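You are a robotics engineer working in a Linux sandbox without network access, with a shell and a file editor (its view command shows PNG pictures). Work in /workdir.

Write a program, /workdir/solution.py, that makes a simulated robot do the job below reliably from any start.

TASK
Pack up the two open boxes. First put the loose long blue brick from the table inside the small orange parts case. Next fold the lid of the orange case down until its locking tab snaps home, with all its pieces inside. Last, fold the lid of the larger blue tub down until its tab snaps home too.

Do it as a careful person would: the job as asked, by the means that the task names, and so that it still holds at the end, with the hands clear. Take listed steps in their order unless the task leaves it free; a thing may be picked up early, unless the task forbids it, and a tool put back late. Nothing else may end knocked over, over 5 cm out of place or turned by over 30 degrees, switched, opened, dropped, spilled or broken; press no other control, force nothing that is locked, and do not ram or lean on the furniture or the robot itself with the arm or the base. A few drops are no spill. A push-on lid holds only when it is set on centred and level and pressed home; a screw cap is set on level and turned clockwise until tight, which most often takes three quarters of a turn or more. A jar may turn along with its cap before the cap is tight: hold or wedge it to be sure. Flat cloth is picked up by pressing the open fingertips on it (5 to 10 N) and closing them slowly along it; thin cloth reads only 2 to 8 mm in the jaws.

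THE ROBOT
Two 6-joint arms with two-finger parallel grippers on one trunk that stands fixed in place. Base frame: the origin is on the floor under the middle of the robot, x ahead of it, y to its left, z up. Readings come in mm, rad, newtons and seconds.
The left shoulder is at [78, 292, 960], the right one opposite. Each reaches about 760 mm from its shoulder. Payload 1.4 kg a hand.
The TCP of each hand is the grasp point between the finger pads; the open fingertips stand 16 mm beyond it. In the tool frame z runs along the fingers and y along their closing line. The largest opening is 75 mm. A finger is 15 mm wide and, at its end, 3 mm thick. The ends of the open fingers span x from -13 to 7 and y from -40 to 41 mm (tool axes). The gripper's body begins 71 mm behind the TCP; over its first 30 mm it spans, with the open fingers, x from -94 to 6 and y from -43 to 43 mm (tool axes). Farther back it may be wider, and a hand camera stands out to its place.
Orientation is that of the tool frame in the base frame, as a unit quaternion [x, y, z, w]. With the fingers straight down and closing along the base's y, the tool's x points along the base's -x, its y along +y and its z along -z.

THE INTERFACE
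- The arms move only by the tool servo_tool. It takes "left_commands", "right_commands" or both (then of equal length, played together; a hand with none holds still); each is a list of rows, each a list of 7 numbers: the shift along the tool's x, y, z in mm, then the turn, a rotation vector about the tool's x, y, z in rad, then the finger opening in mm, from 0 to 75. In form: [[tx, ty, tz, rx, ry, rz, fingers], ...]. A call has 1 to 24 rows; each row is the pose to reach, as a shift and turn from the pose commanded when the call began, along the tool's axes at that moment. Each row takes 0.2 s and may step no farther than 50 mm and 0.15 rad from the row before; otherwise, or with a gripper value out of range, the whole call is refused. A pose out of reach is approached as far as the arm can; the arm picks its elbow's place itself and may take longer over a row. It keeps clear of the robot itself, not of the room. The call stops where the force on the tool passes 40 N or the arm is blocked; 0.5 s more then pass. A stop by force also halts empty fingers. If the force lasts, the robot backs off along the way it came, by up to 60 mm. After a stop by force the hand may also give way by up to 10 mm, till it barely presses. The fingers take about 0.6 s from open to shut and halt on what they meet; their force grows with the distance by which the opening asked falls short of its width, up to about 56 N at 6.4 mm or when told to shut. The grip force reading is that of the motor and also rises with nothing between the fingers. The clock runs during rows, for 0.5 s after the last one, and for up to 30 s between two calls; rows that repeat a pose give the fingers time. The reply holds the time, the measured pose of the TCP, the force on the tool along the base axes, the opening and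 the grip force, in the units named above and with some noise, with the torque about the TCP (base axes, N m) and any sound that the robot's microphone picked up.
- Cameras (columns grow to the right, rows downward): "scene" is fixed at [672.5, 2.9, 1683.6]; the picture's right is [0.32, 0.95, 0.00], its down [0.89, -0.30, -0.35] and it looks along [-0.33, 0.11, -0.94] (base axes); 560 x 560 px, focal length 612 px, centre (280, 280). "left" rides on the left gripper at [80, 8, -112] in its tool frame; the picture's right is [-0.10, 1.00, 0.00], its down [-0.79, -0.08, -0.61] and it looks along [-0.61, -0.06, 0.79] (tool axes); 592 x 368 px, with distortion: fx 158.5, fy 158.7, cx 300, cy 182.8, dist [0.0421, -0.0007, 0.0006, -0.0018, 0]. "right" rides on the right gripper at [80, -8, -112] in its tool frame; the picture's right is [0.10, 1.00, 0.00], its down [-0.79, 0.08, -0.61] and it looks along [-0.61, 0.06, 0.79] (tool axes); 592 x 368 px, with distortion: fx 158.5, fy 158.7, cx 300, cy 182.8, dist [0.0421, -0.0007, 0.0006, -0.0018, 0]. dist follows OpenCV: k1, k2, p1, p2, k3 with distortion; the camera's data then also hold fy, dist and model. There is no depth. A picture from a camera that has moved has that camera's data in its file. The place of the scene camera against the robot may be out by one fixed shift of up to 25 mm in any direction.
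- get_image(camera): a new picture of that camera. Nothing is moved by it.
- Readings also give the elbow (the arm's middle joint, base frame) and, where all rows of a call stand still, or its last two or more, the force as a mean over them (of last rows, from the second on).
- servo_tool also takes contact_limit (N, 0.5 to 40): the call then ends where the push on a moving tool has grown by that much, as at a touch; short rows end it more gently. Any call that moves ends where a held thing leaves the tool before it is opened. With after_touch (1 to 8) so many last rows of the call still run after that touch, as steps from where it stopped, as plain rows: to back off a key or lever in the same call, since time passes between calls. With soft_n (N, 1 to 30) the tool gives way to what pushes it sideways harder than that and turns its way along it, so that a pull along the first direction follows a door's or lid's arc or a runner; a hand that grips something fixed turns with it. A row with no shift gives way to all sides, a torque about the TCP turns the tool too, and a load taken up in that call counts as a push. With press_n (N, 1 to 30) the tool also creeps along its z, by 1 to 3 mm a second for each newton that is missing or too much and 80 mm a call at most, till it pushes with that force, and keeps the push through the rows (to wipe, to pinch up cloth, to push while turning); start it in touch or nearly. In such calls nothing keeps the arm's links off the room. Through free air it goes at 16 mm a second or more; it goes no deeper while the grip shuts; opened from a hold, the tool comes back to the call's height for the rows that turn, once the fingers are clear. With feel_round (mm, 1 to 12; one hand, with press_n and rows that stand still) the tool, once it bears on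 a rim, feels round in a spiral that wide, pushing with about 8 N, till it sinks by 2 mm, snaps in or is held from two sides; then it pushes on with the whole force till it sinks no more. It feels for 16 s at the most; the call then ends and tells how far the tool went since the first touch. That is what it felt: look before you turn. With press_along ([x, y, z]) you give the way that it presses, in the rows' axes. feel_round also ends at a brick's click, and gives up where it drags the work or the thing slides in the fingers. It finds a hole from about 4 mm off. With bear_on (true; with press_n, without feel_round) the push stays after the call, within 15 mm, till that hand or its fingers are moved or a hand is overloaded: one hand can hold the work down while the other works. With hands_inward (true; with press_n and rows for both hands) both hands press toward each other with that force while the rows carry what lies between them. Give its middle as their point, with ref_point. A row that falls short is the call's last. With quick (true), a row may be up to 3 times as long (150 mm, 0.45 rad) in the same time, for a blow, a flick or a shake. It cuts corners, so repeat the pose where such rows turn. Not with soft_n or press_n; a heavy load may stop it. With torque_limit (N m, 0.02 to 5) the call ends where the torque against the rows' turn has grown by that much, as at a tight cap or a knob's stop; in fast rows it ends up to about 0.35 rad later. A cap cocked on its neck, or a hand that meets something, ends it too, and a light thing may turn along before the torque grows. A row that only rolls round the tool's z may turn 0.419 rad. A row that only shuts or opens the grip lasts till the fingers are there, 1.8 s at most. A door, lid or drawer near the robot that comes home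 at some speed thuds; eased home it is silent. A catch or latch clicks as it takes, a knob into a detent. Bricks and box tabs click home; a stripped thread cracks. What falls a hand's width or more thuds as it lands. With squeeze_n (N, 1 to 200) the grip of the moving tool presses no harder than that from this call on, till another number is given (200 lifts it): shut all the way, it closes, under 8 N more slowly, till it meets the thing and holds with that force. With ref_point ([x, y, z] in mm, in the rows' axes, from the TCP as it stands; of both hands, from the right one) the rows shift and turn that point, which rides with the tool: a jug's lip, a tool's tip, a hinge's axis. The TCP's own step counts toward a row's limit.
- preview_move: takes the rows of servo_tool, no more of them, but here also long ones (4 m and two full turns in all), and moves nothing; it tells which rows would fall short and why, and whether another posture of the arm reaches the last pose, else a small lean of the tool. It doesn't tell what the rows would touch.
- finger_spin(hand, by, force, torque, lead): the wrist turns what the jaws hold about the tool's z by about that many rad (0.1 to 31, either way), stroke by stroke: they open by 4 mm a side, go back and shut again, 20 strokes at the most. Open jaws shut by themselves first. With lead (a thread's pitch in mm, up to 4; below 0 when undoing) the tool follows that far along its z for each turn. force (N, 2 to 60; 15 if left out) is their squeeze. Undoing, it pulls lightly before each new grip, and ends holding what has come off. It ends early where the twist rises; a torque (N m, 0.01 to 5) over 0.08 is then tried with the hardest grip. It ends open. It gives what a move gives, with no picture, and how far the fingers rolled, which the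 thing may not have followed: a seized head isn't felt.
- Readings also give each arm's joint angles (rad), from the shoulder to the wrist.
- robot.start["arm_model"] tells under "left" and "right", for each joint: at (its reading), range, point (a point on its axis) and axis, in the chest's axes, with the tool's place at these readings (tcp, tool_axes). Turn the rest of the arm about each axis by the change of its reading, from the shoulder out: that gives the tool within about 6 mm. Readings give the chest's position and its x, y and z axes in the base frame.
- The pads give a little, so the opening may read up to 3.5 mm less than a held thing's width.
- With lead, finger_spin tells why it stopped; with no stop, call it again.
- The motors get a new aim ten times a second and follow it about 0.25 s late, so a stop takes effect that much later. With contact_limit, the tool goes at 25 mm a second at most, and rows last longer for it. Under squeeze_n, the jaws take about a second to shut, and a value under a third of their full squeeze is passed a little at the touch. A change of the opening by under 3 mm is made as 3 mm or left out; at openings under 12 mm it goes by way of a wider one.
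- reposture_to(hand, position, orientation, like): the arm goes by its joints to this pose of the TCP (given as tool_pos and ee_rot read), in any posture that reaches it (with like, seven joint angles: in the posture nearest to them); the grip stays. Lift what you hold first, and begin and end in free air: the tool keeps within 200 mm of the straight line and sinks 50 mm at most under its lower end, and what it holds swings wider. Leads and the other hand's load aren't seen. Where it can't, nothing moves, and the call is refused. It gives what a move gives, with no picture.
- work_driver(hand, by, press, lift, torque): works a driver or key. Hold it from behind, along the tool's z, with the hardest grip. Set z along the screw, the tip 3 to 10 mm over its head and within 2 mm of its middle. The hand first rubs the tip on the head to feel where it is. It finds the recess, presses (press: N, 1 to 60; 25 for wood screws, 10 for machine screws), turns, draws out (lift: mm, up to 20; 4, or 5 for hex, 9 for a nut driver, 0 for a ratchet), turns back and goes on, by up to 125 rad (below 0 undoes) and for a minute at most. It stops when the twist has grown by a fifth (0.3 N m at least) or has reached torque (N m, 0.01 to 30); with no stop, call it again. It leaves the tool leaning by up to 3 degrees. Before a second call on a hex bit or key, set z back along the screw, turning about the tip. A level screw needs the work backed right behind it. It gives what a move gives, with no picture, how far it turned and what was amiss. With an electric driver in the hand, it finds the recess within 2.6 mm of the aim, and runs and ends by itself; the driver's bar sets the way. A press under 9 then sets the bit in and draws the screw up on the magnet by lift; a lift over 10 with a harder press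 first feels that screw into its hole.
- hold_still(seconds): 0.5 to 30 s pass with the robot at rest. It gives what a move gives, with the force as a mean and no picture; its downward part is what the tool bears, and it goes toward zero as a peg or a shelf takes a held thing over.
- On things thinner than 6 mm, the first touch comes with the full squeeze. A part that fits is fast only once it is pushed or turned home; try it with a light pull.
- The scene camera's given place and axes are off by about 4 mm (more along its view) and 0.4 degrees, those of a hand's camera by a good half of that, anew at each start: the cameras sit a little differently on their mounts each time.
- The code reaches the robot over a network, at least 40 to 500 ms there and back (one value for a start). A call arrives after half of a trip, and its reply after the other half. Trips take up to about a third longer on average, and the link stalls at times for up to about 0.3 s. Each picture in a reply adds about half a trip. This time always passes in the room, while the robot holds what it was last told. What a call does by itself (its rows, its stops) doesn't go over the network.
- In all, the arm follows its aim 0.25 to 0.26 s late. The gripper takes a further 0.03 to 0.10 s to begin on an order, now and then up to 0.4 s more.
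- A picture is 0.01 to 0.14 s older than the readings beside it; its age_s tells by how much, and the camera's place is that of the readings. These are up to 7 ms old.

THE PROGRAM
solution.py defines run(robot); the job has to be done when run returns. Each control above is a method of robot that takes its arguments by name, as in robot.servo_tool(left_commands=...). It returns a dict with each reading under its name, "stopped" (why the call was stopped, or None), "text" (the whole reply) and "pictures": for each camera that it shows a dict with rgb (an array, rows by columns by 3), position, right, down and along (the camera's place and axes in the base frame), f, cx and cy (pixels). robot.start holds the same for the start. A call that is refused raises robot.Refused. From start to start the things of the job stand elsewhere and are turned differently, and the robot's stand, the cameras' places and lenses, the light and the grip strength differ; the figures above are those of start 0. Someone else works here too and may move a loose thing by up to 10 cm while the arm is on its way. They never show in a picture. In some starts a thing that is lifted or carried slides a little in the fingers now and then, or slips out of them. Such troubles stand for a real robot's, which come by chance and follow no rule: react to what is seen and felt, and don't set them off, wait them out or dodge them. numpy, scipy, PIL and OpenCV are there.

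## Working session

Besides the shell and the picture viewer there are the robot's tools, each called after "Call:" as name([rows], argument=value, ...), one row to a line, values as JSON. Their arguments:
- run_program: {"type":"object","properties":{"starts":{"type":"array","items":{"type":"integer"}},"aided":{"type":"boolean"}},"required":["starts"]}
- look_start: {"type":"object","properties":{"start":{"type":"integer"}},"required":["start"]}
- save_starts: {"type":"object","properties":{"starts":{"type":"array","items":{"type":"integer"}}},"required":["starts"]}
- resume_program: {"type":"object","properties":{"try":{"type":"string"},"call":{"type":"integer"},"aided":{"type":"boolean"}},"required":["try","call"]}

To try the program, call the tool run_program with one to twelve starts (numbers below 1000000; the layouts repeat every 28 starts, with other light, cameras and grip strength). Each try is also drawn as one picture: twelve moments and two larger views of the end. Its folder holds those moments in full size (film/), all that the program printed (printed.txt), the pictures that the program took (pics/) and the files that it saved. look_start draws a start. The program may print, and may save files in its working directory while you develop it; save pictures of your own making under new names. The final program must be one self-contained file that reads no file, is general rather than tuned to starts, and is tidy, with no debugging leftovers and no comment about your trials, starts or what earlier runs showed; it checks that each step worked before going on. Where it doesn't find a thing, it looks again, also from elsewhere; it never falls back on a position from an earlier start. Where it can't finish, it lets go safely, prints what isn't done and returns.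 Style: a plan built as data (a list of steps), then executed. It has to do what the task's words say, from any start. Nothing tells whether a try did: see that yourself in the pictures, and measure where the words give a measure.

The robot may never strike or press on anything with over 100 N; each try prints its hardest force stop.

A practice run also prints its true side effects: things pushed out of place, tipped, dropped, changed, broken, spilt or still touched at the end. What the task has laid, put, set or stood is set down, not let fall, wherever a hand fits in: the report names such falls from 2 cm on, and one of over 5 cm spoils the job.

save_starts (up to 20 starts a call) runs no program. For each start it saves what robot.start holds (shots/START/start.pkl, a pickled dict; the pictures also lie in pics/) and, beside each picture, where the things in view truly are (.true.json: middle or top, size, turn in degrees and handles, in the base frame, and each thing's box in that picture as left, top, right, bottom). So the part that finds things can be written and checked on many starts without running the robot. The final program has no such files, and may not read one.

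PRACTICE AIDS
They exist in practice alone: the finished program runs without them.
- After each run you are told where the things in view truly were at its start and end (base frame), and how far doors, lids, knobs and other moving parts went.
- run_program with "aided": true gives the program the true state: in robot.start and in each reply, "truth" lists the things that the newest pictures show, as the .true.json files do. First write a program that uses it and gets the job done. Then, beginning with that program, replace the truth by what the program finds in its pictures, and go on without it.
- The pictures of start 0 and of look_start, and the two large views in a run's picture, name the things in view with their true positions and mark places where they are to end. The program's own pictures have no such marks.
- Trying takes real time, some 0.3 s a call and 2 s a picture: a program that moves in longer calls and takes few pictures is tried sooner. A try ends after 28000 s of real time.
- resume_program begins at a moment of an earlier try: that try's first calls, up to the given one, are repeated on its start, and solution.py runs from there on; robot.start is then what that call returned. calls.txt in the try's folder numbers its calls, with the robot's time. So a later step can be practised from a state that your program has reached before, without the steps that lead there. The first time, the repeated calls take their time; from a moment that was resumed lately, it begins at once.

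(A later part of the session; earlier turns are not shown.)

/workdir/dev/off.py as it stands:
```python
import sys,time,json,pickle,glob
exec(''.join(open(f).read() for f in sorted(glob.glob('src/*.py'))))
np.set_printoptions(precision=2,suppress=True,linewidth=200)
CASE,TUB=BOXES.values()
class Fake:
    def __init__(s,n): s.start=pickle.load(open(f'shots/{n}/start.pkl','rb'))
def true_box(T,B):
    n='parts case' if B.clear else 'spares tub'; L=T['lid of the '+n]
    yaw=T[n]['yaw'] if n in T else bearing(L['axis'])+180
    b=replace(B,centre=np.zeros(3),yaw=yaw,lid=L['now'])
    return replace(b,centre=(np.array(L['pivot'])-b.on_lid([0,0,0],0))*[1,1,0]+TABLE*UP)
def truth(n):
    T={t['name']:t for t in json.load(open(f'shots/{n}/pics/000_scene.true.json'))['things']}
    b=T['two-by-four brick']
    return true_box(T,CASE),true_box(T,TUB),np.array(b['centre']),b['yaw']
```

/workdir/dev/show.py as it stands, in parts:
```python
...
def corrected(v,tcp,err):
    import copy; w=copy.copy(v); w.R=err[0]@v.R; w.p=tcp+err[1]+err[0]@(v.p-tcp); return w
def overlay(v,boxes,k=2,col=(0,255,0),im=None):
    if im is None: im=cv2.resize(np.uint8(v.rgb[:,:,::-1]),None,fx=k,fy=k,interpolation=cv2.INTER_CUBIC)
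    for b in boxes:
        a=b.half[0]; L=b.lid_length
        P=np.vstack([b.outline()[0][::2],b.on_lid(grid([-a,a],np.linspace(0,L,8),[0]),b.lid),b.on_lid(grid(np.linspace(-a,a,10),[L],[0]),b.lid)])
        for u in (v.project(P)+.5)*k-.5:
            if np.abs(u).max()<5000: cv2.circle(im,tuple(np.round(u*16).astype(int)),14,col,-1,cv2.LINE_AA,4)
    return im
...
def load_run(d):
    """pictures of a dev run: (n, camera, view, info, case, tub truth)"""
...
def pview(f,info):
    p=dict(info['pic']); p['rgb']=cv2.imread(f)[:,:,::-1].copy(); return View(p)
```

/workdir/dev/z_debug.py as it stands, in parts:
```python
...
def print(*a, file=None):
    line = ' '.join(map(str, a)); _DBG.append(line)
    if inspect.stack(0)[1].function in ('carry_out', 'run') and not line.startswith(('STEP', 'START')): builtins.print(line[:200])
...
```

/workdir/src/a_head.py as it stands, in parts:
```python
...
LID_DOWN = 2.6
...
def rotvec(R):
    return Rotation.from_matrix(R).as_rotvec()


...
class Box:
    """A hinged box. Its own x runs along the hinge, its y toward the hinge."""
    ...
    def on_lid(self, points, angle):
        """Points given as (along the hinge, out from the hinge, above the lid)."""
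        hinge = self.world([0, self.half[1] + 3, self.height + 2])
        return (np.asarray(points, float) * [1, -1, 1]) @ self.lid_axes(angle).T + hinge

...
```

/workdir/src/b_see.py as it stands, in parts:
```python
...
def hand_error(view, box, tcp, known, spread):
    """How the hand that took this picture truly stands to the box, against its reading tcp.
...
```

Call:
run_program(starts=[31,34,44,46,49,55,40,47])

```text
start 31: the program ran to its end; ended at 164 s after 82 calls; force stops 0; side effects: none; picture: runs/010_start31/film.png
truly, at the start (base frame, mm): two-by-four brick middle [367.0, 45.0, 766.0], turned -145.0 degrees; parts case middle [574.0, -150.0, 782.0], turned -135.0 degrees; lid of the parts case middle [632.0, -208.0, 857.0], turned to 115.0 degrees (shut 0.0, open 115.0); lid of the spares tub middle [631.0, 218.0, 907.0], turned to 115.0 degrees (shut 0.0, open 115.0); empty parts bag middle [456.0, -46.0, 762.0], its own corners [[375.0, -50.0, 761.0], [440.0, -126.0, 760.0], [536.0, -40.0, 763.0], [474.0, 33.0, 761.0]], 100% lying open; one-by-two brick middle [563.0, -107.0, 770.0], turned -110.0 degrees; spares tub middle [553.0, 296.0, 798.0], turned -135.0 degrees; two-by-two brick middle [585.0, -87.0, 770.0], turned -55.0 degrees; two-by-four plate middle [591.0, -113.0, 766.0], turned -130.0 degrees; two-by-two brick middle [608.0, -155.0, 770.0], turned -120.0 degrees; one-by-four brick middle [619.0, -134.0, 770.0], turned -43.0 degrees; one-by-four brick middle [627.0, -123.0, 770.0], turned -51.0 degrees; dark grey one-by-two plate middle [638.0, -15.0, 766.0], turned -125.0 degrees
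truly, at the end (base frame, mm): two-by-four brick middle [557.0, -169.0, 770.0], turned -134.0 degrees; parts case middle [579.0, -151.0, 782.0], turned -135.0 degrees; lid of the parts case middle [575.0, -148.0, 802.0], turned to -0.0 degrees (shut 0.0, open 115.0); lid of the spares tub middle [542.0, 294.0, 834.0], turned to -0.0 degrees (shut 0.0, open 115.0); spares tub middle [545.0, 291.0, 798.0], turned -134.0 degrees
truly, parts that move: lid of the parts case turns from 0 (shut) to 115 (open) degrees: 115 at the start, -0 to 115 on the way, -0 at the end; lid of the spares tub turns from 0 (shut) to 115 (open) degrees: 115 at the start, -0 to 115 on the way, -0 at the end
The blue brick is in the orange case, and both boxes are snapped shut.

start 34: the program ran to its end; ended at 204 s after 94 calls; force stops 0; side effects: none; picture: runs/010_start34/film.png
truly, at the start (base frame, mm): two-by-four brick middle [316.0, 12.0, 766.0], turned 103.0 degrees; parts case middle [570.0, -189.0, 782.0], turned 60.0 degrees; lid of the parts case middle [500.0, -148.0, 857.0], turned to 115.0 degrees (shut 0.0, open 115.0); lid of the spares tub middle [666.0, 183.0, 907.0], turned to 115.0 degrees (shut 0.0, open 115.0); empty parts bag middle [491.0, -81.0, 762.0], its own corners [[410.0, -86.0, 761.0], [475.0, -161.0, 760.0], [572.0, -75.0, 763.0], [509.0, -3.0, 761.0]], 100% lying open; two-by-two brick middle [536.0, -192.0, 770.0], turned 75.0 degrees; one-by-four brick middle [527.0, -229.0, 770.0], turned 144.0 degrees; one-by-four brick middle [532.0, -216.0, 770.0], turned 152.0 degrees; two-by-four plate middle [564.0, -229.0, 766.0], turned 65.0 degrees; spares tub middle [588.0, 260.0, 798.0], turned -135.0 degrees; two-by-two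 brick middle [577.0, -253.0, 770.0], turned 140.0 degrees; one-by-two brick middle [592.0, -227.0, 770.0], turned 85.0 degrees
truly, at the end (base frame, mm): two-by-four brick middle [603.0, -153.0, 770.0], turned 58.0 degrees; parts case middle [580.0, -186.0, 782.0], turned 60.0 degrees; lid of the parts case middle [585.0, -188.0, 802.0], turned to -0.0 degrees (shut 0.0, open 115.0); lid of the spares tub middle [585.0, 262.0, 834.0], turned to -0.0 degrees (shut 0.0, open 115.0); one-by-four brick middle [537.0, -226.0, 770.0], turned 144.0 degrees; spares tub middle [588.0, 259.0, 798.0], turned -134.0 degrees; one-by-four brick middle [542.0, -213.0, 770.0], turned 152.0 degrees; two-by-two brick middle [587.0, -249.0, 770.0], turned 140.0 degrees; two-by-two brick middle [546.0, -189.0, 770.0], turned 75.0 degrees; two-by-four plate middle [574.0, -226.0, 766.0], turned 65.0 degrees; one-by-two brick middle [603.0, -224.0, 770.0], turned 85.0 degrees
truly, parts that move: lid of the parts case turns from 0 (shut) to 115 (open) degrees: 115 at the start, -0 to 115 on the way, -0 at the end; lid of the spares tub turns from 0 (shut) to 115 (open) degrees: 115 at the start, -0 to 115 on the way, -0 at the end
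The blue brick is in the orange case, and both boxes are snapped shut.

start 44: the program ran to its end; ended at 168 s after 88 calls; force stops 0; side effects: none; picture: runs/010_start44/film.png
truly, at the start (base frame, mm): two-by-four brick middle [401.0, 179.0, 766.0], turned 119.0 degrees; parts case middle [545.0, -161.0, 782.0], turned -135.0 degrees; lid of the parts case middle [602.0, -219.0, 857.0], turned to 115.0 degrees (shut 0.0, open 115.0); lid of the spares tub middle [631.0, 218.0, 907.0], turned to 115.0 degrees (shut 0.0, open 115.0); empty parts bag middle [456.0, -46.0, 762.0], its own corners [[375.0, -50.0, 761.0], [440.0, -126.0, 760.0], [536.0, -40.0, 763.0], [474.0, 33.0, 761.0]], 100% lying open; one-by-two brick middle [533.0, -119.0, 770.0], turned -110.0 degrees; two-by-two brick middle [555.0, -98.0, 770.0], turned -55.0 degrees; two-by-four plate middle [561.0, -124.0, 766.0], turned -130.0 degrees; two-by-two brick middle [578.0, -167.0, 770.0], turned -120.0 degrees; spares tub middle [553.0, 296.0, 798.0], turned -135.0 degrees; one-by-four brick middle [589.0, -145.0, 770.0], turned -43.0 degrees; one-by-four brick middle [597.0, -134.0, 770.0], turned -51.0 degrees; dark grey one-by-two plate middle [638.0, -15.0, 766.0], turned -125.0 degrees
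truly, at the end (base frame, mm): two-by-four brick middle [527.0, -184.0, 770.0], turned 45.0 degrees; parts case middle [549.0, -161.0, 782.0], turned -135.0 degrees; lid of the parts case middle [546.0, -157.0, 802.0], turned to -0.0 degrees (shut 0.0, open 115.0); lid of the spares tub middle [551.0, 296.0, 834.0], turned to -0.0 degrees (shut 0.0, open 115.0); spares tub middle [554.0, 293.0, 798.0], turned -135.0 degrees
truly, parts that move: lid of the parts case turns from 0 (shut) to 115 (open) degrees: 115 at the start, -0 to 115 on the way, -0 at the end; lid of the spares tub turns from 0 (shut) to 115 (open) degrees: 115 at the start, -0 to 115 on the way, -0 at the end; desk lamp switch slides from 0 (shut) to 2 (open) mm: -0 at the start, -0 to -0 on the way, -0 at the end
The blue brick is in the orange case, and both boxes are snapped shut.

start 46: the program ran to its end; ended at 207 s after 87 calls; force stops 1, the hardest at 40 N; side effects: none; picture: runs/010_start46/film.png
truly, at the start (base frame, mm): two-by-four brick middle [338.0, 38.0, 766.0], turned 118.0 degrees; parts case middle [554.0, -126.0, 782.0], turned 56.0 degrees; lid of the parts case middle [487.0, -80.0, 857.0], turned to 115.0 degrees (shut 0.0, open 115.0); lid of the spares tub middle [631.0, 218.0, 907.0], turned to 115.0 degrees (shut 0.0, open 115.0); empty parts bag middle [456.0, -46.0, 762.0], its own corners [[375.0, -50.0, 761.0], [440.0, -126.0, 760.0], [536.0, -40.0, 763.0], [474.0, 33.0, 761.0]], 100% lying open; one-by-four brick middle [508.0, -162.0, 770.0], turned 140.0 degrees; one-by-four brick middle [513.0, -150.0, 770.0], turned 148.0 degrees; two-by-two brick middle [520.0, -127.0, 770.0], turned 71.0 degrees; spares tub middle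 [553.0, 296.0, 798.0], turned -135.0 degrees; two-by-four plate middle [544.0, -165.0, 766.0], turned 61.0 degrees; two-by-two brick middle [555.0, -190.0, 770.0], turned 136.0 degrees; one-by-two brick middle [573.0, -166.0, 770.0], turned 81.0 degrees; one-by-two tile middle [669.0, 129.0, 766.0], turned -119.0 degrees; one-by-four tile middle [670.0, 90.0, 766.0], turned -103.0 degrees; dark grey one-by-two plate middle [638.0, -15.0, 766.0], turned -125.0 degrees
truly, at the end (base frame, mm): two-by-four brick middle [590.0, -94.0, 770.0], turned 55.0 degrees; parts case middle [567.0, -125.0, 782.0], turned 51.0 degrees; lid of the parts case middle [571.0, -128.0, 802.0], turned to -0.0 degrees (shut 0.0, open 115.0); lid of the spares tub middle [549.0, 299.0, 834.0], turned to -0.0 degrees (shut 0.0, open 115.0); spares tub middle [552.0, 296.0, 798.0], turned -134.0 degrees; one-by-four brick middle [515.0, -162.0, 768.0], turned 135.0 degrees; one-by-four brick middle [521.0, -147.0, 770.0], turned 151.0 degrees; two-by-two brick middle [562.0, -189.0, 770.0], turned 138.0 degrees; two-by-four plate middle [552.0, -164.0, 766.0], turned 55.0 degrees; two-by-two brick middle [531.0, -124.0, 770.0], turned 69.0 degrees
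truly, parts that move: lid of the parts case turns from 0 (shut) to 115 (open) degrees: 115 at the start, -0 to 115 on the way, -0 at the end; lid of the spares tub turns from 0 (shut) to 115 (open) degrees: 115 at the start, -0 to 115 on the way, -0 at the end
The blue brick is in the orange case, and both boxes are snapped shut.

start 49: the program ran to its end; ended at 192 s after 93 calls; force stops 0; side effects: none; picture: runs/010_start49/film.png
truly, at the start (base frame, mm): two-by-four brick middle [414.0, 33.0, 766.0], turned -4.0 degrees; parts case middle [575.0, -177.0, 782.0], turned 35.0 degrees; lid of the parts case middle [529.0, -110.0, 857.0], turned to 115.0 degrees (shut 0.0, open 115.0); lid of the spares tub middle [666.0, 183.0, 907.0], turned to 115.0 degrees (shut 0.0, open 115.0); empty parts bag middle [491.0, -81.0, 762.0], its own corners [[410.0, -86.0, 761.0], [475.0, -161.0, 760.0], [572.0, -75.0, 763.0], [509.0, -3.0, 761.0]], 100% lying open; one-by-four brick middle [519.0, -194.0, 770.0], turned 119.0 degrees; one-by-four brick middle [528.0, -185.0, 770.0], turned 127.0 degrees; two-by-two brick middle [543.0, -166.0, 770.0], turned 50.0 degrees; two-by-four plate middle [552.0, -210.0, 766.0], turned 40.0 degrees; two-by-two brick middle [554.0, -237.0, 770.0], turned 115.0 degrees; one-by-two brick middle [579.0, -221.0, 770.0], turned 60.0 degrees; spares tub middle [588.0, 260.0, 798.0], turned -135.0 degrees
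truly, at the end (base frame, mm): two-by-four brick middle [623.0, -153.0, 770.0], turned 35.0 degrees; parts case middle [585.0, -172.0, 782.0], turned 34.0 degrees; lid of the parts case middle [588.0, -176.0, 802.0], turned to -0.0 degrees (shut 0.0, open 115.0); lid of the spares tub middle [585.0, 261.0, 834.0], turned to -0.0 degrees (shut 0.0, open 115.0); two-by-two brick middle [562.0, -232.0, 770.0], turned 115.0 degrees; one-by-four brick middle [528.0, -187.0, 770.0], turned 118.0 degrees; spares tub middle [588.0, 258.0, 798.0], turned -134.0 degrees; one-by-four brick middle [538.0, -179.0, 770.0], turned 127.0 degrees; two-by-four plate middle [561.0, -205.0, 766.0], turned 41.0 degrees; one-by-two brick middle [591.0, -218.0, 770.0], turned 61.0 degrees; two-by-two brick middle [552.0, -158.0, 770.0], turned 47.0 degrees
truly, parts that move: lid of the parts case turns from 0 (shut) to 115 (open) degrees: 115 at the start, -0 to 115 on the way, -0 at the end; lid of the spares tub turns from 0 (shut) to 115 (open) degrees: 115 at the start, -0 to 115 on the way, -0 at the end
The blue brick is in the orange case, and both boxes are snapped shut.

start 55: the program ran to its end; ended at 168 s after 88 calls; force stops 1, the hardest at 40 N; side effects: none; picture: runs/010_start55/film.png
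truly, at the start (base frame, mm): two-by-four brick middle [426.0, 110.0, 766.0], turned 23.0 degrees; parts case middle [633.0, -202.0, 782.0], turned -132.0 degrees; lid of the parts case middle [694.0, -256.0, 857.0], turned to 115.0 degrees (shut 0.0, open 115.0); lid of the spares tub middle [701.0, 147.0, 907.0], turned to 115.0 degrees (shut 0.0, open 115.0); empty parts bag middle [527.0, -117.0, 762.0], its own corners [[445.0, -121.0, 761.0], [510.0, -197.0, 760.0], [607.0, -110.0, 763.0], [544.0, -38.0, 761.0]], 100% lying open; one-by-two brick middle [619.0, -160.0, 770.0], turned -107.0 degrees
truly, at the end (base frame, mm): two-by-four brick middle [619.0, -231.0, 770.0], turned 50.0 degrees; parts case middle [645.0, -201.0, 782.0], turned -129.0 degrees; lid of the parts case middle [641.0, -198.0, 802.0], turned to -0.0 degrees (shut 0.0, open 115.0); lid of the spares tub middle [626.0, 228.0, 834.0], turned to -0.0 degrees (shut 0.0, open 115.0)
truly, parts that move: lid of the parts case turns from 0 (shut) to 115 (open) degrees: 115 at the start, -0 to 115 on the way, -0 at the end; lid of the spares tub turns from 0 (shut) to 115 (open) degrees: 115 at the start, -0 to 115 on the way, -0 at the end; desk lamp switch slides from 0 (shut) to 2 (open) mm: -0 at the start, -0 to -0 on the way, -0 at the end; turntable key slides from 0 (shut) to 2 (open) mm: -0 at the start, -0 to -0 on the way, -0 at the end
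The blue brick is in the orange case, and both boxes are snapped shut.

start 40: the program ran to its end; ended at 199 s after 98 calls; force stops 0; side effects: none; picture: runs/010_start40/film.png
truly, at the start (base frame, mm): two-by-four brick middle [412.0, -40.0, 766.0], turned 133.0 degrees; parts case middle [570.0, -174.0, 782.0], turned 44.0 degrees; lid of the parts case middle [513.0, -115.0, 857.0], turned to 115.0 degrees (shut 0.0, open 115.0); lid of the spares tub middle [666.0, 183.0, 907.0], turned to 115.0 degrees (shut 0.0, open 115.0); empty parts bag middle [491.0, -81.0, 762.0], its own corners [[410.0, -86.0, 761.0], [475.0, -161.0, 760.0], [572.0, -75.0, 763.0], [509.0, -3.0, 761.0]], 100% lying open; one-by-four brick middle [517.0, -200.0, 770.0], turned 128.0 degrees; one-by-four brick middle [525.0, -189.0, 770.0], turned 136.0 degrees; two-by-two brick middle [536.0, -168.0, 770.0], turned 59.0 degrees; two-by-four plate middle [552.0, -210.0, 766.0], turned 49.0 degrees; two-by-two brick middle [558.0, -237.0, 770.0], turned 124.0 degrees; one-by-two brick middle [581.0, -217.0, 770.0], turned 69.0 degrees; spares tub middle [588.0, 260.0, 798.0], turned -135.0 degrees
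truly, at the end (base frame, mm): two-by-four brick middle [603.0, -146.0, 770.0], turned -138.0 degrees; parts case middle [577.0, -170.0, 782.0], turned 42.0 degrees; lid of the parts case middle [580.0, -174.0, 802.0], turned to -0.0 degrees (shut 0.0, open 115.0); lid of the spares tub middle [582.0, 262.0, 834.0], turned to -0.0 degrees (shut 0.0, open 115.0); one-by-four brick middle [523.0, -194.0, 770.0], turned 126.0 degrees; spares tub middle [585.0, 259.0, 798.0], turned -135.0 degrees; two-by-two brick middle [563.0, -233.0, 770.0], turned 122.0 degrees; one-by-four brick middle [531.0, -184.0, 770.0], turned 134.0 degrees; two-by-four plate middle [558.0, -206.0, 766.0], turned 47.0 degrees; two-by-two brick middle [543.0, -163.0, 770.0], turned 57.0 degrees; one-by-two brick middle [586.0, -213.0, 770.0], turned 66.0 degrees
truly, parts that move: lid of the parts case turns from 0 (shut) to 115 (open) degrees: 115 at the start, -0 to 115 on the way, -0 at the end; lid of the spares tub turns from 0 (shut) to 115 (open) degrees: 115 at the start, -0 to 115 on the way, -0 at the end
The blue brick is in the orange case, and both boxes are snapped shut.

start 47: the program ran to its end; ended at 219 s after 104 calls; force stops 0; side effects: none; picture: runs/010_start47/film.png
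truly, at the start (base frame, mm): two-by-four brick middle [549.0, -2.0, 766.0], turned 87.0 degrees; parts case middle [603.0, -229.0, 782.0], turned 41.0 degrees; lid of the parts case middle [550.0, -168.0, 857.0], turned to 115.0 degrees (shut 0.0, open 115.0); lid of the spares tub middle [666.0, 112.0, 907.0], turned to 115.0 degrees (shut 0.0, open 115.0); empty parts bag middle [491.0, -152.0, 762.0], its own corners [[410.0, -157.0, 761.0], [475.0, -232.0, 760.0], [572.0, -146.0, 763.0], [509.0, -73.0, 761.0]], 100% lying open; one-by-four brick middle [549.0, -253.0, 770.0], turned 125.0 degrees; one-by-four brick middle [558.0, -243.0, 770.0], turned 133.0 degrees; two-by-two brick middle [570.0, -222.0, 770.0], turned 56.0 degrees; two-by-four plate middle [584.0, -265.0, 766.0], turned 46.0 degrees; two-by-two brick middle [588.0, -292.0, 770.0], turned 121.0 degrees; one-by-two brick middle [612.0, -273.0, 770.0], turned 66.0 degrees; spares tub middle [588.0, 189.0, 798.0], turned -135.0 degrees; dark grey one-by-two plate middle [673.0, -121.0, 766.0], turned -125.0 degrees
truly, at the end (base frame, mm): two-by-four brick middle [652.0, -200.0, 770.0], turned 130.0 degrees; parts case middle [617.0, -229.0, 782.0], turned 41.0 degrees; lid of the parts case middle [620.0, -233.0, 802.0], turned to -0.0 degrees (shut 0.0, open 115.0); lid of the spares tub middle [600.0, 198.0, 834.0], turned to -0.0 degrees (shut 0.0, open 115.0); one-by-four brick middle [562.0, -252.0, 770.0], turned 126.0 degrees; one-by-four brick middle [571.0, -243.0, 770.0], turned 135.0 degrees; empty parts bag middle [491.0, -152.0, 762.0], its own corners [[410.0, -157.0, 761.0], [475.0, -232.0, 760.0], [572.0, -146.0, 763.0], [509.0, -73.0, 761.0]], 100% lying open; two-by-two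 brick middle [603.0, -292.0, 770.0], turned 121.0 degrees; two-by-four plate middle [598.0, -264.0, 766.0], turned 46.0 degrees; two-by-two brick middle [585.0, -220.0, 770.0], turned 55.0 degrees; one-by-two brick middle [626.0, -272.0, 770.0], turned 66.0 degrees; spares tub middle [603.0, 195.0, 798.0], turned -130.0 degrees
truly, parts that move: lid of the parts case turns from 0 (shut) to 115 (open) degrees: 115 at the start, -0 to 115 on the way, -0 at the end; lid of the spares tub turns from 0 (shut) to 115 (open) degrees: 115 at the start, -0 to 115 on the way, -0 at the end
put the blue brick into the orange case: the blue brick is not where it was
snap the blue tub shut: the left hand does not see the blue tub where it was
The blue brick is in the orange case, and both boxes are snapped shut.
```

```bash
cd /workdir; sed -n 8,42p runs/010_start47/debug.txt | cut -c1-170; grep -B7 -A9 "^snap the blue tub shut" runs/010_start47/debug.txt | cut -c1-150; grep -B2 "stopped in" runs/010_start{46,55}/debug.txt | cut -c1-200
```

```text
       find_box [578.1 198.2 778.2] -134.9 share=1.00
       find_brick [540.2   3.3 765. ] 87 [32. 16. 10.]
STEP put the blue brick into the orange case
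  5 t=18.4 r brick_packed>face>peer>travel n=14 tip=[ 567.4 -253.2  882.1] lag=[-2.9 -2.5  1.1] [-0.3  0.5 -0.6] F=[-5.6, 0.8, -0.3] op=74.9/0.0
  6 PIC right brick_packed>face>align 
       hand_error [-0.4  4.2 -1.3] [-9.9  3.6 -7.8] share=0.98
       shows_brick False
  7 t=23.8 r pick_brick>travel n=16 tip=[351.7 -94.6 939.9] lag=[2.1 1.5 0.7] [0.2 0.3 0.3] F=[6.5, 4.0, 2.3] op=54.1/0.0
  8 t=26.6 r pick_brick>travel n=11 tip=[543.5   2.2 807.3] lag=[-1.1 -0.9  5.3] [0.  0.2 0.5] F=[-8.1, -5.4, 0.3] op=54.1/0.0
  9 t=27.4 r pick_brick>settle n=1 tip=[544.3   2.2 803. ] lag=[-1.2 -1.7  5.3] [-0.   0.4  0.6] F=[-5.7, -4.4, 0.0] op=54.1/0.0
 10 PIC right pick_brick>brick_near 
       find_brick None
put the blue brick into the orange case: the blue brick is not where it was
 11 t=32.2 r survey>look_over>park>park n=16 tip=[ 357.6 -223.   954.1] lag=[ 1.8  1.7 -0.9] [-0.  -0.2  0.3] F=[4.2, 1.9, 1.1] op=54.1/0.0
 12 t=35.0 r survey>look_over>park>park n=11 tip=[ 276.3 -421.1  976.2] lag=[ 2.3 -1.6 -0.4] [-0.2 -0.2  0.7] F=[3.2, -0.2, 1.9] op=54.1/0.1
 13 PIC scene survey>look_over 
       find_box_again [ 595.9 -224.9  777.6] 41.0 lid=115.0 share=1.00
       find_box_again [578.1 198.2 778.3] -134.9 lid=115.0 share=1.00
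       find_brick [540.2   3.2 765. ] 87 [32. 16. 10.]
 14 t=41.4 r brick_packed>face>peer>travel n=15 tip=[ 568.2 -234.1  914.6] lag=[-2.1 -2.3  3.7] [-0.1  0.2 -0.6] F=[-10.1, -2.2, -2.4] op=54.1/0.1
 15 PIC right brick_packed>face>align 
       hand_error [-0.8  4.8 -1.1] [-9.2  0.8 -4. ] share=1.00
       shows_brick False
 16 t=46.6 r pick_brick>travel n=16 tip=[484.4 -32.4 918.6] lag=[-1.   1.5  6.6] [0.6 0.  0.5] F=[-3.2, -2.5, 1.4] op=54.1/0.1
 17 t=48.4 r pick_brick>travel n=6 tip=[544.6   3.2 807.8] lag=[-0.1  0.2  5.7] [ 0.  -0.1 -0.1] F=[-9.6, -5.5, 1.4] op=54.1/0.1
 18 t=49.2 r pick_brick>settle n=1 tip=[546.1   3.5 803.9] lag=[1.4 0.7 6.4] [ 0.1 -0.4 -0.2] F=[0.9, 1.9, 1.1] op=54.1/0.1
 19 PIC right pick_brick>brick_near 
       find_brick [543.    8.2 765. ] 85 [32. 16. 10.]
 20 t=50.8 r pick_brick n=2 tip=[548.5   7.8 791.4] lag=[ 0.9 -0.1  8.8] [ 0.2 -0.4 -0.1] F=[-6.9, -5.0, 1.5] op=54.1/0.0
 21 t=52.2 r pick_brick>touch_down n=4 tip=[553.   10.9 774.8] lag=[ 5.2  2.9 14.5] [ 0.8 -1.2 -0.2] F=[-0.6, -0.4, 1.7] op=54.1/0.0
 22 t=53.2 r pick_brick>touch_down n=2 tip=[552.2  11.5 770.6] lag=[ 4.4  3.5 17.3] [ 0.6 -1.1 -0. ] F=[-1.5, -1.4, 5.6] op=53.8/0.1
 23 t=54.2 r pick_brick>touch_down n=2 tip=[552.1  11.9 770.1] lag=[ 4.3  3.9 23.8] [ 0.6 -1.1 -0. ] F=[1.0, 1.2, 7.8] op=53.8/0.0
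 24 PIC right pick_brick>brick_near 
       find_brick [531.3  10.8 765. ] 81 [32. 16. 10.]
 25 t=56.5 r pick_brick n=5 tip=[544.1   4.8 779.2] lag=[ -3.3  -2.9 -13.1] [-0.9  1.  -0.1] F=[-0.1, 0.5, -2.9] op=54.1/0.0
 86 t=182.5 r fold_lid>look_over>park>park n=12 tip=[ 272.8 -423.9  970.9] lag=[ 2.9 -4.   0.4] [-0.4 -0.1  0.7] F=[-0.5, -0.2, 0.4] op=39.6/0.1
 87 PIC scene fold_lid>look_over 
       find_box_again [592.1 204.1 779.3] -130.4 lid=2.6 share=0.95
STEP snap the blue tub shut
 88 t=189.1 l snap_lid>press_lid>face>peer>travel n=15 tip=[545.4 213.8 964.3] lag=[-2.8  2.   1.4] [-0.4  0.3  0.4] F=[-9.3, 2.6, -2.7] op=0.0/37.2
 89 PIC left snap_lid>press_lid>face>align 
       hand_error [ 0.5 -0.5 -1.5] [-12.5  10.3  -7.6] share=0.58
snap the blue tub shut: the left hand does not see the blue tub where it was
 90 t=194.1 l survey>look_over>park>park n=15 tip=[272.1 428.5 983.8] lag=[ 1.3  1.4 -0.9] [-0.   0.4 -0.1] F=[4.9, 1.1, 3.2] op=0.0/37.5
 91 PIC scene survey>look_over 
       find_box_again [592.1 204.1 779.3] -130.4 lid=2.6 share=0.95
       find_brick None
 92 t=199.7 l snap_lid>press_lid>face>peer>travel n=13 tip=[540.1 247.7 987.7] lag=[-2.6  1.9  2.5] [0.1 0.  0.7] F=[1.7, 0.4, 1.4] op=0.0/37.3
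 93 PIC left snap_lid>press_lid>face>align 
       hand_error [ 1.1  0.5 -1.2] [-6.2  3.4 -5.1] share=0.94
 94 t=203.8 l snap_lid>press_lid>travel n=10 tip=[569.  224.6 926. ] lag=[-0.5  1.3  5.7] [-0.7 -0.5 -0.1] F=[-5.6, 0.8, -0.3] op=0.0/37.5
 95 t=205.6 l snap_lid>press_lid n=6 tip=[548.8 240.1 857.6] lag=[ 0.  -0.8 -6.5] [0.  0.7 0.1] F=[5.6, -1.8, 0.4] op=0.0/37.6
runs/010_start46/debug.txt- 54 t=127.0 r snap_lid>press_lid>touch_down n=2 tip=[ 595.7 -153.9  811. ] lag=[ 2.2  1.7 15.9] [ 0.4 -1.1 -0.2] F=[-4.9, -0.4, 4.6] op=0.0/36.0
runs/010_start46/debug.txt- 55 t=128.8 r snap_lid>press_lid>press_until_click n=4 tip=[ 594.9 -153.1  807.1] lag=[22.6  6.9 37.3] [ 1.7 -6.1 -0.1] F=[0.6, 0.5, 7.6] op=0.0/36.5
runs/010_start46/debug.txt: 56 t=130.5 r snap_lid>press_lid>press_until_click n=3 tip=[ 598.  -152.1  808.1] lag=[38.3 11.2 56.5] [  2.6 -10.   -0.3] F=[2.1, 1.2, -0.4] op=0.0/0.1 heard: click stopped
--
runs/010_start55/debug.txt- 84 t=160.8 l snap_lid>press_lid>touch_down n=2 tip=[580.4 276.4 843.2] lag=[ 4.3 -0.4 15.4] [ 0.2 -1.5  0.1] F=[2.9, -1.4, 5.3] op=0.0/43.2
runs/010_start55/debug.txt- 85 t=162.2 l snap_lid>press_lid>press_until_click n=4 tip=[579.3 275.6 839.8] lag=[26.  -1.6 35.4] [-0.3 -7.   0. ] F=[-1.6, -0.5, 7.7] op=0.0/43.0
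runs/010_start55/debug.txt: 86 t=163.5 l snap_lid>press_lid>press_until_click n=3 tip=[582.5 275.3 838.4] lag=[43.7 -2.4 51.2] [ -0.4 -11.5   0.1] F=[2.6, 0.5, -0.6] op=0.0/0.0 heard: click stopped in
```

```bash
cd /workdir; cat > dev/v1.py <<'EOF'
exec(open('dev/off.py').read()); exec(open('dev/show.py').read())
R=load_run('runs/010_start47'); ims=[]
P=[r for r in R if 'brick_near' in r[2]['where']]
for f,cam,info,tb,T in P[:3]:
    v=pview(f,info); ims.append(np.uint8(v.rgb[:,150:450,::-1]))
f,cam,info,tb,T=[r for r in R if r[1]=='left'][0]; v=pview(f,info); b=Box(**info['boxes']['tub'])
e,share=hand_error(v,b,info['reading'][1],info['error'],(0.04,10.0)); ims.append(overlay(v.corrected(info['reading'][1],e),[b],1)[:,100:500])
cv2.imwrite('v/l.jpg',np.hstack(ims))
EOF
python dev/v1.py
```

```text
(no output)
```

View /workdir/v/l.jpg

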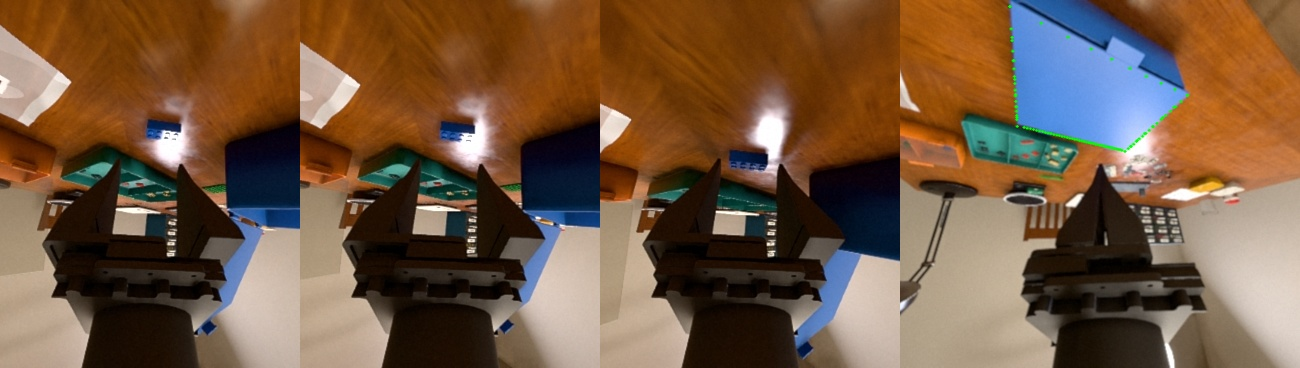

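```bash
cd /workdir; cat > dev/t_tub.py <<'EOF'
exec(open('dev/off.py').read()); exec(open('dev/show.py').read())
np.set_printoptions(precision=1)
for d in sorted(glob.glob('runs/007_*')+glob.glob('runs/01[0-9]_*'))[int(sys.argv[1])::2]:
    for f,cam,info,tb,T in load_run(d):
        if cam!='left' or 'snap' not in info['where']: continue
        v=pview(f,info); b=Box(**info['boxes']['tub']); o=[]; P=[]
        for sp in ((0.04,10.0),(0.05,13.0),(0.06,16.0)):
            e,share=hand_error(v,b,info['reading'][1],info['error'],sp)
            spot=b.on_lid([0,b.lid_length-15,1.5],LID_DOWN); P.append(e[0].T@(spot-info['reading'][1]-e[1])); o.append(f'{share:.2f} {np.degrees(rotvec(e[0]))} {P[-1]-P[0]}')
        print(d[5:],*o,sep=' | ')
EOF
python dev/t_tub.py 0 > /tmp/o1 & python dev/t_tub.py 1 > /tmp/o2; wait; cat /tmp/o1 /tmp/o2
```

```text
007_start1 | 0.90 [-1.8  1.1  1.6] [0. 0. 0.] | 0.89 [-1.8  1.1  1.6] [-0.  0. -0.] | 0.90 [-1.8  1.1  1.6] [-0.  -0.   0.1]
007_start6 | 0.75 [ 0.6  2.6 -3.1] [0. 0. 0.] | 0.52 [-0.5  1.1 -3.2] [ 3.4 -3.2  0.6] | 0.52 [-0.5  1.2 -3.2] [ 3.4 -3.2  0.5]
007_start8 | 0.76 [-0.6 -3.1 -1.4] [0. 0. 0.] | 0.76 [-0.6 -3.1 -1.4] [-0.  0.  0.] | 0.76 [-0.7 -3.3 -1.4] [ 0.2 -0.1  0.4]
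010_start31 | 0.94 [-0.8  1.1  0.4] [0. 0. 0.] | 0.94 [-0.9  1.2  0.4] [ 0.  -0.1 -0.1] | 0.94 [-0.8  1.1  0.4] [ 0.  -0.1 -0.1]
010_start40 | 0.91 [-3.1  3.7  2.9] [0. 0. 0.] | 0.91 [-3.1  3.7  2.9] [ 0. -0. -0.] | 0.91 [-3.1  3.7  2.9] [ 0.  -0.  -0.1]
010_start46 | 0.86 [ 3.1  3.5 -1.1] [0. 0. 0.] | 0.86 [ 3.1  3.5 -1.1] [ 0.  -0.  -0.1] | 0.86 [ 3.   3.5 -1.2] [ 0.  -0.2 -0. ]
010_start49 | 0.85 [ 0.9 -0.9  0.4] [0. 0. 0.] | 0.85 [ 0.9 -1.2  0.4] [ 0.2 -0.1  0.3] | 0.85 [ 0.9 -1.2  0.4] [ 0.2 -0.1  0.3]
007_start10 | 0.78 [-0.1 -1.  -2.4] [0. 0. 0.] | 0.78 [-0.1 -1.  -2.5] [ 0. -0.  0.] | 0.78 [-0.1 -1.  -2.5] [-0.   0.   0.1]
007_start5 | 0.77 [ 1.3 -0.8 -2.1] [0. 0. 0.] | 0.78 [ 1.3 -0.7 -2.1] [-0.  -0.1 -0.1] | 0.77 [ 1.3 -0.8 -2.1] [-0.  -0.   0.1]
007_start7 | 0.86 [ 1.8  1.4 -2.9] [0. 0. 0.] | 0.88 [ 1.8  1.3 -2.9] [ 0.2 -0.2 -0. ] | 0.88 [ 1.8  1.3 -2.9] [ 0.2 -0.2 -0. ]
007_start9 | 0.89 [-1.1  0.1  0.2] [0. 0. 0.] | 0.86 [-1.2  0.3  0.2] [-0.1 -0.2 -0.1] | 0.87 [-1.1  0.2  0.2] [-0. -0. -0.]
010_start34 | 0.71 [-1.1  1.7 -2.3] [0. 0. 0.] | 0.88 [ 0.1  3.  -2.2] [-3.3  3.1 -0.8] | 0.71 [-1.1  1.8 -2.3] [-0.  -0.  -0.2]
010_start44 | 0.89 [ 0.4 -1.9 -0.4] [0. 0. 0.] | 0.88 [ 0.4 -1.9 -0.4] [-0.  0.  0.] | 0.88 [ 0.4 -1.9 -0.4] [-0.   0.   0.1]
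010_start47 | 0.58 [ 0.5 -0.5 -1.5] [0. 0. 0.] | 0.58 [ 0.5 -0.6 -1.5] [ 0.1 -0.1 -0. ] | 0.58 [ 0.4 -0.6 -1.5] [ 0.1 -0.2  0. ]
010_start47 | 0.94 [ 1.1  0.5 -1.2] [0. 0. 0.] | 0.94 [ 1.1  0.5 -1.2] [ 0. -0. -0.] | 0.94 [ 1.1  0.6 -1.2] [ 0.  -0.1 -0.1]
010_start55 | 0.85 [ 0.8 -1.9 -2.7] [0. 0. 0.] | 0.86 [ 0.7 -1.9 -2.8] [ 0.2 -0.2 -0. ] | 0.84 [ 0.7 -1.9 -2.8] [ 0.2 -0.2 -0. ]
```

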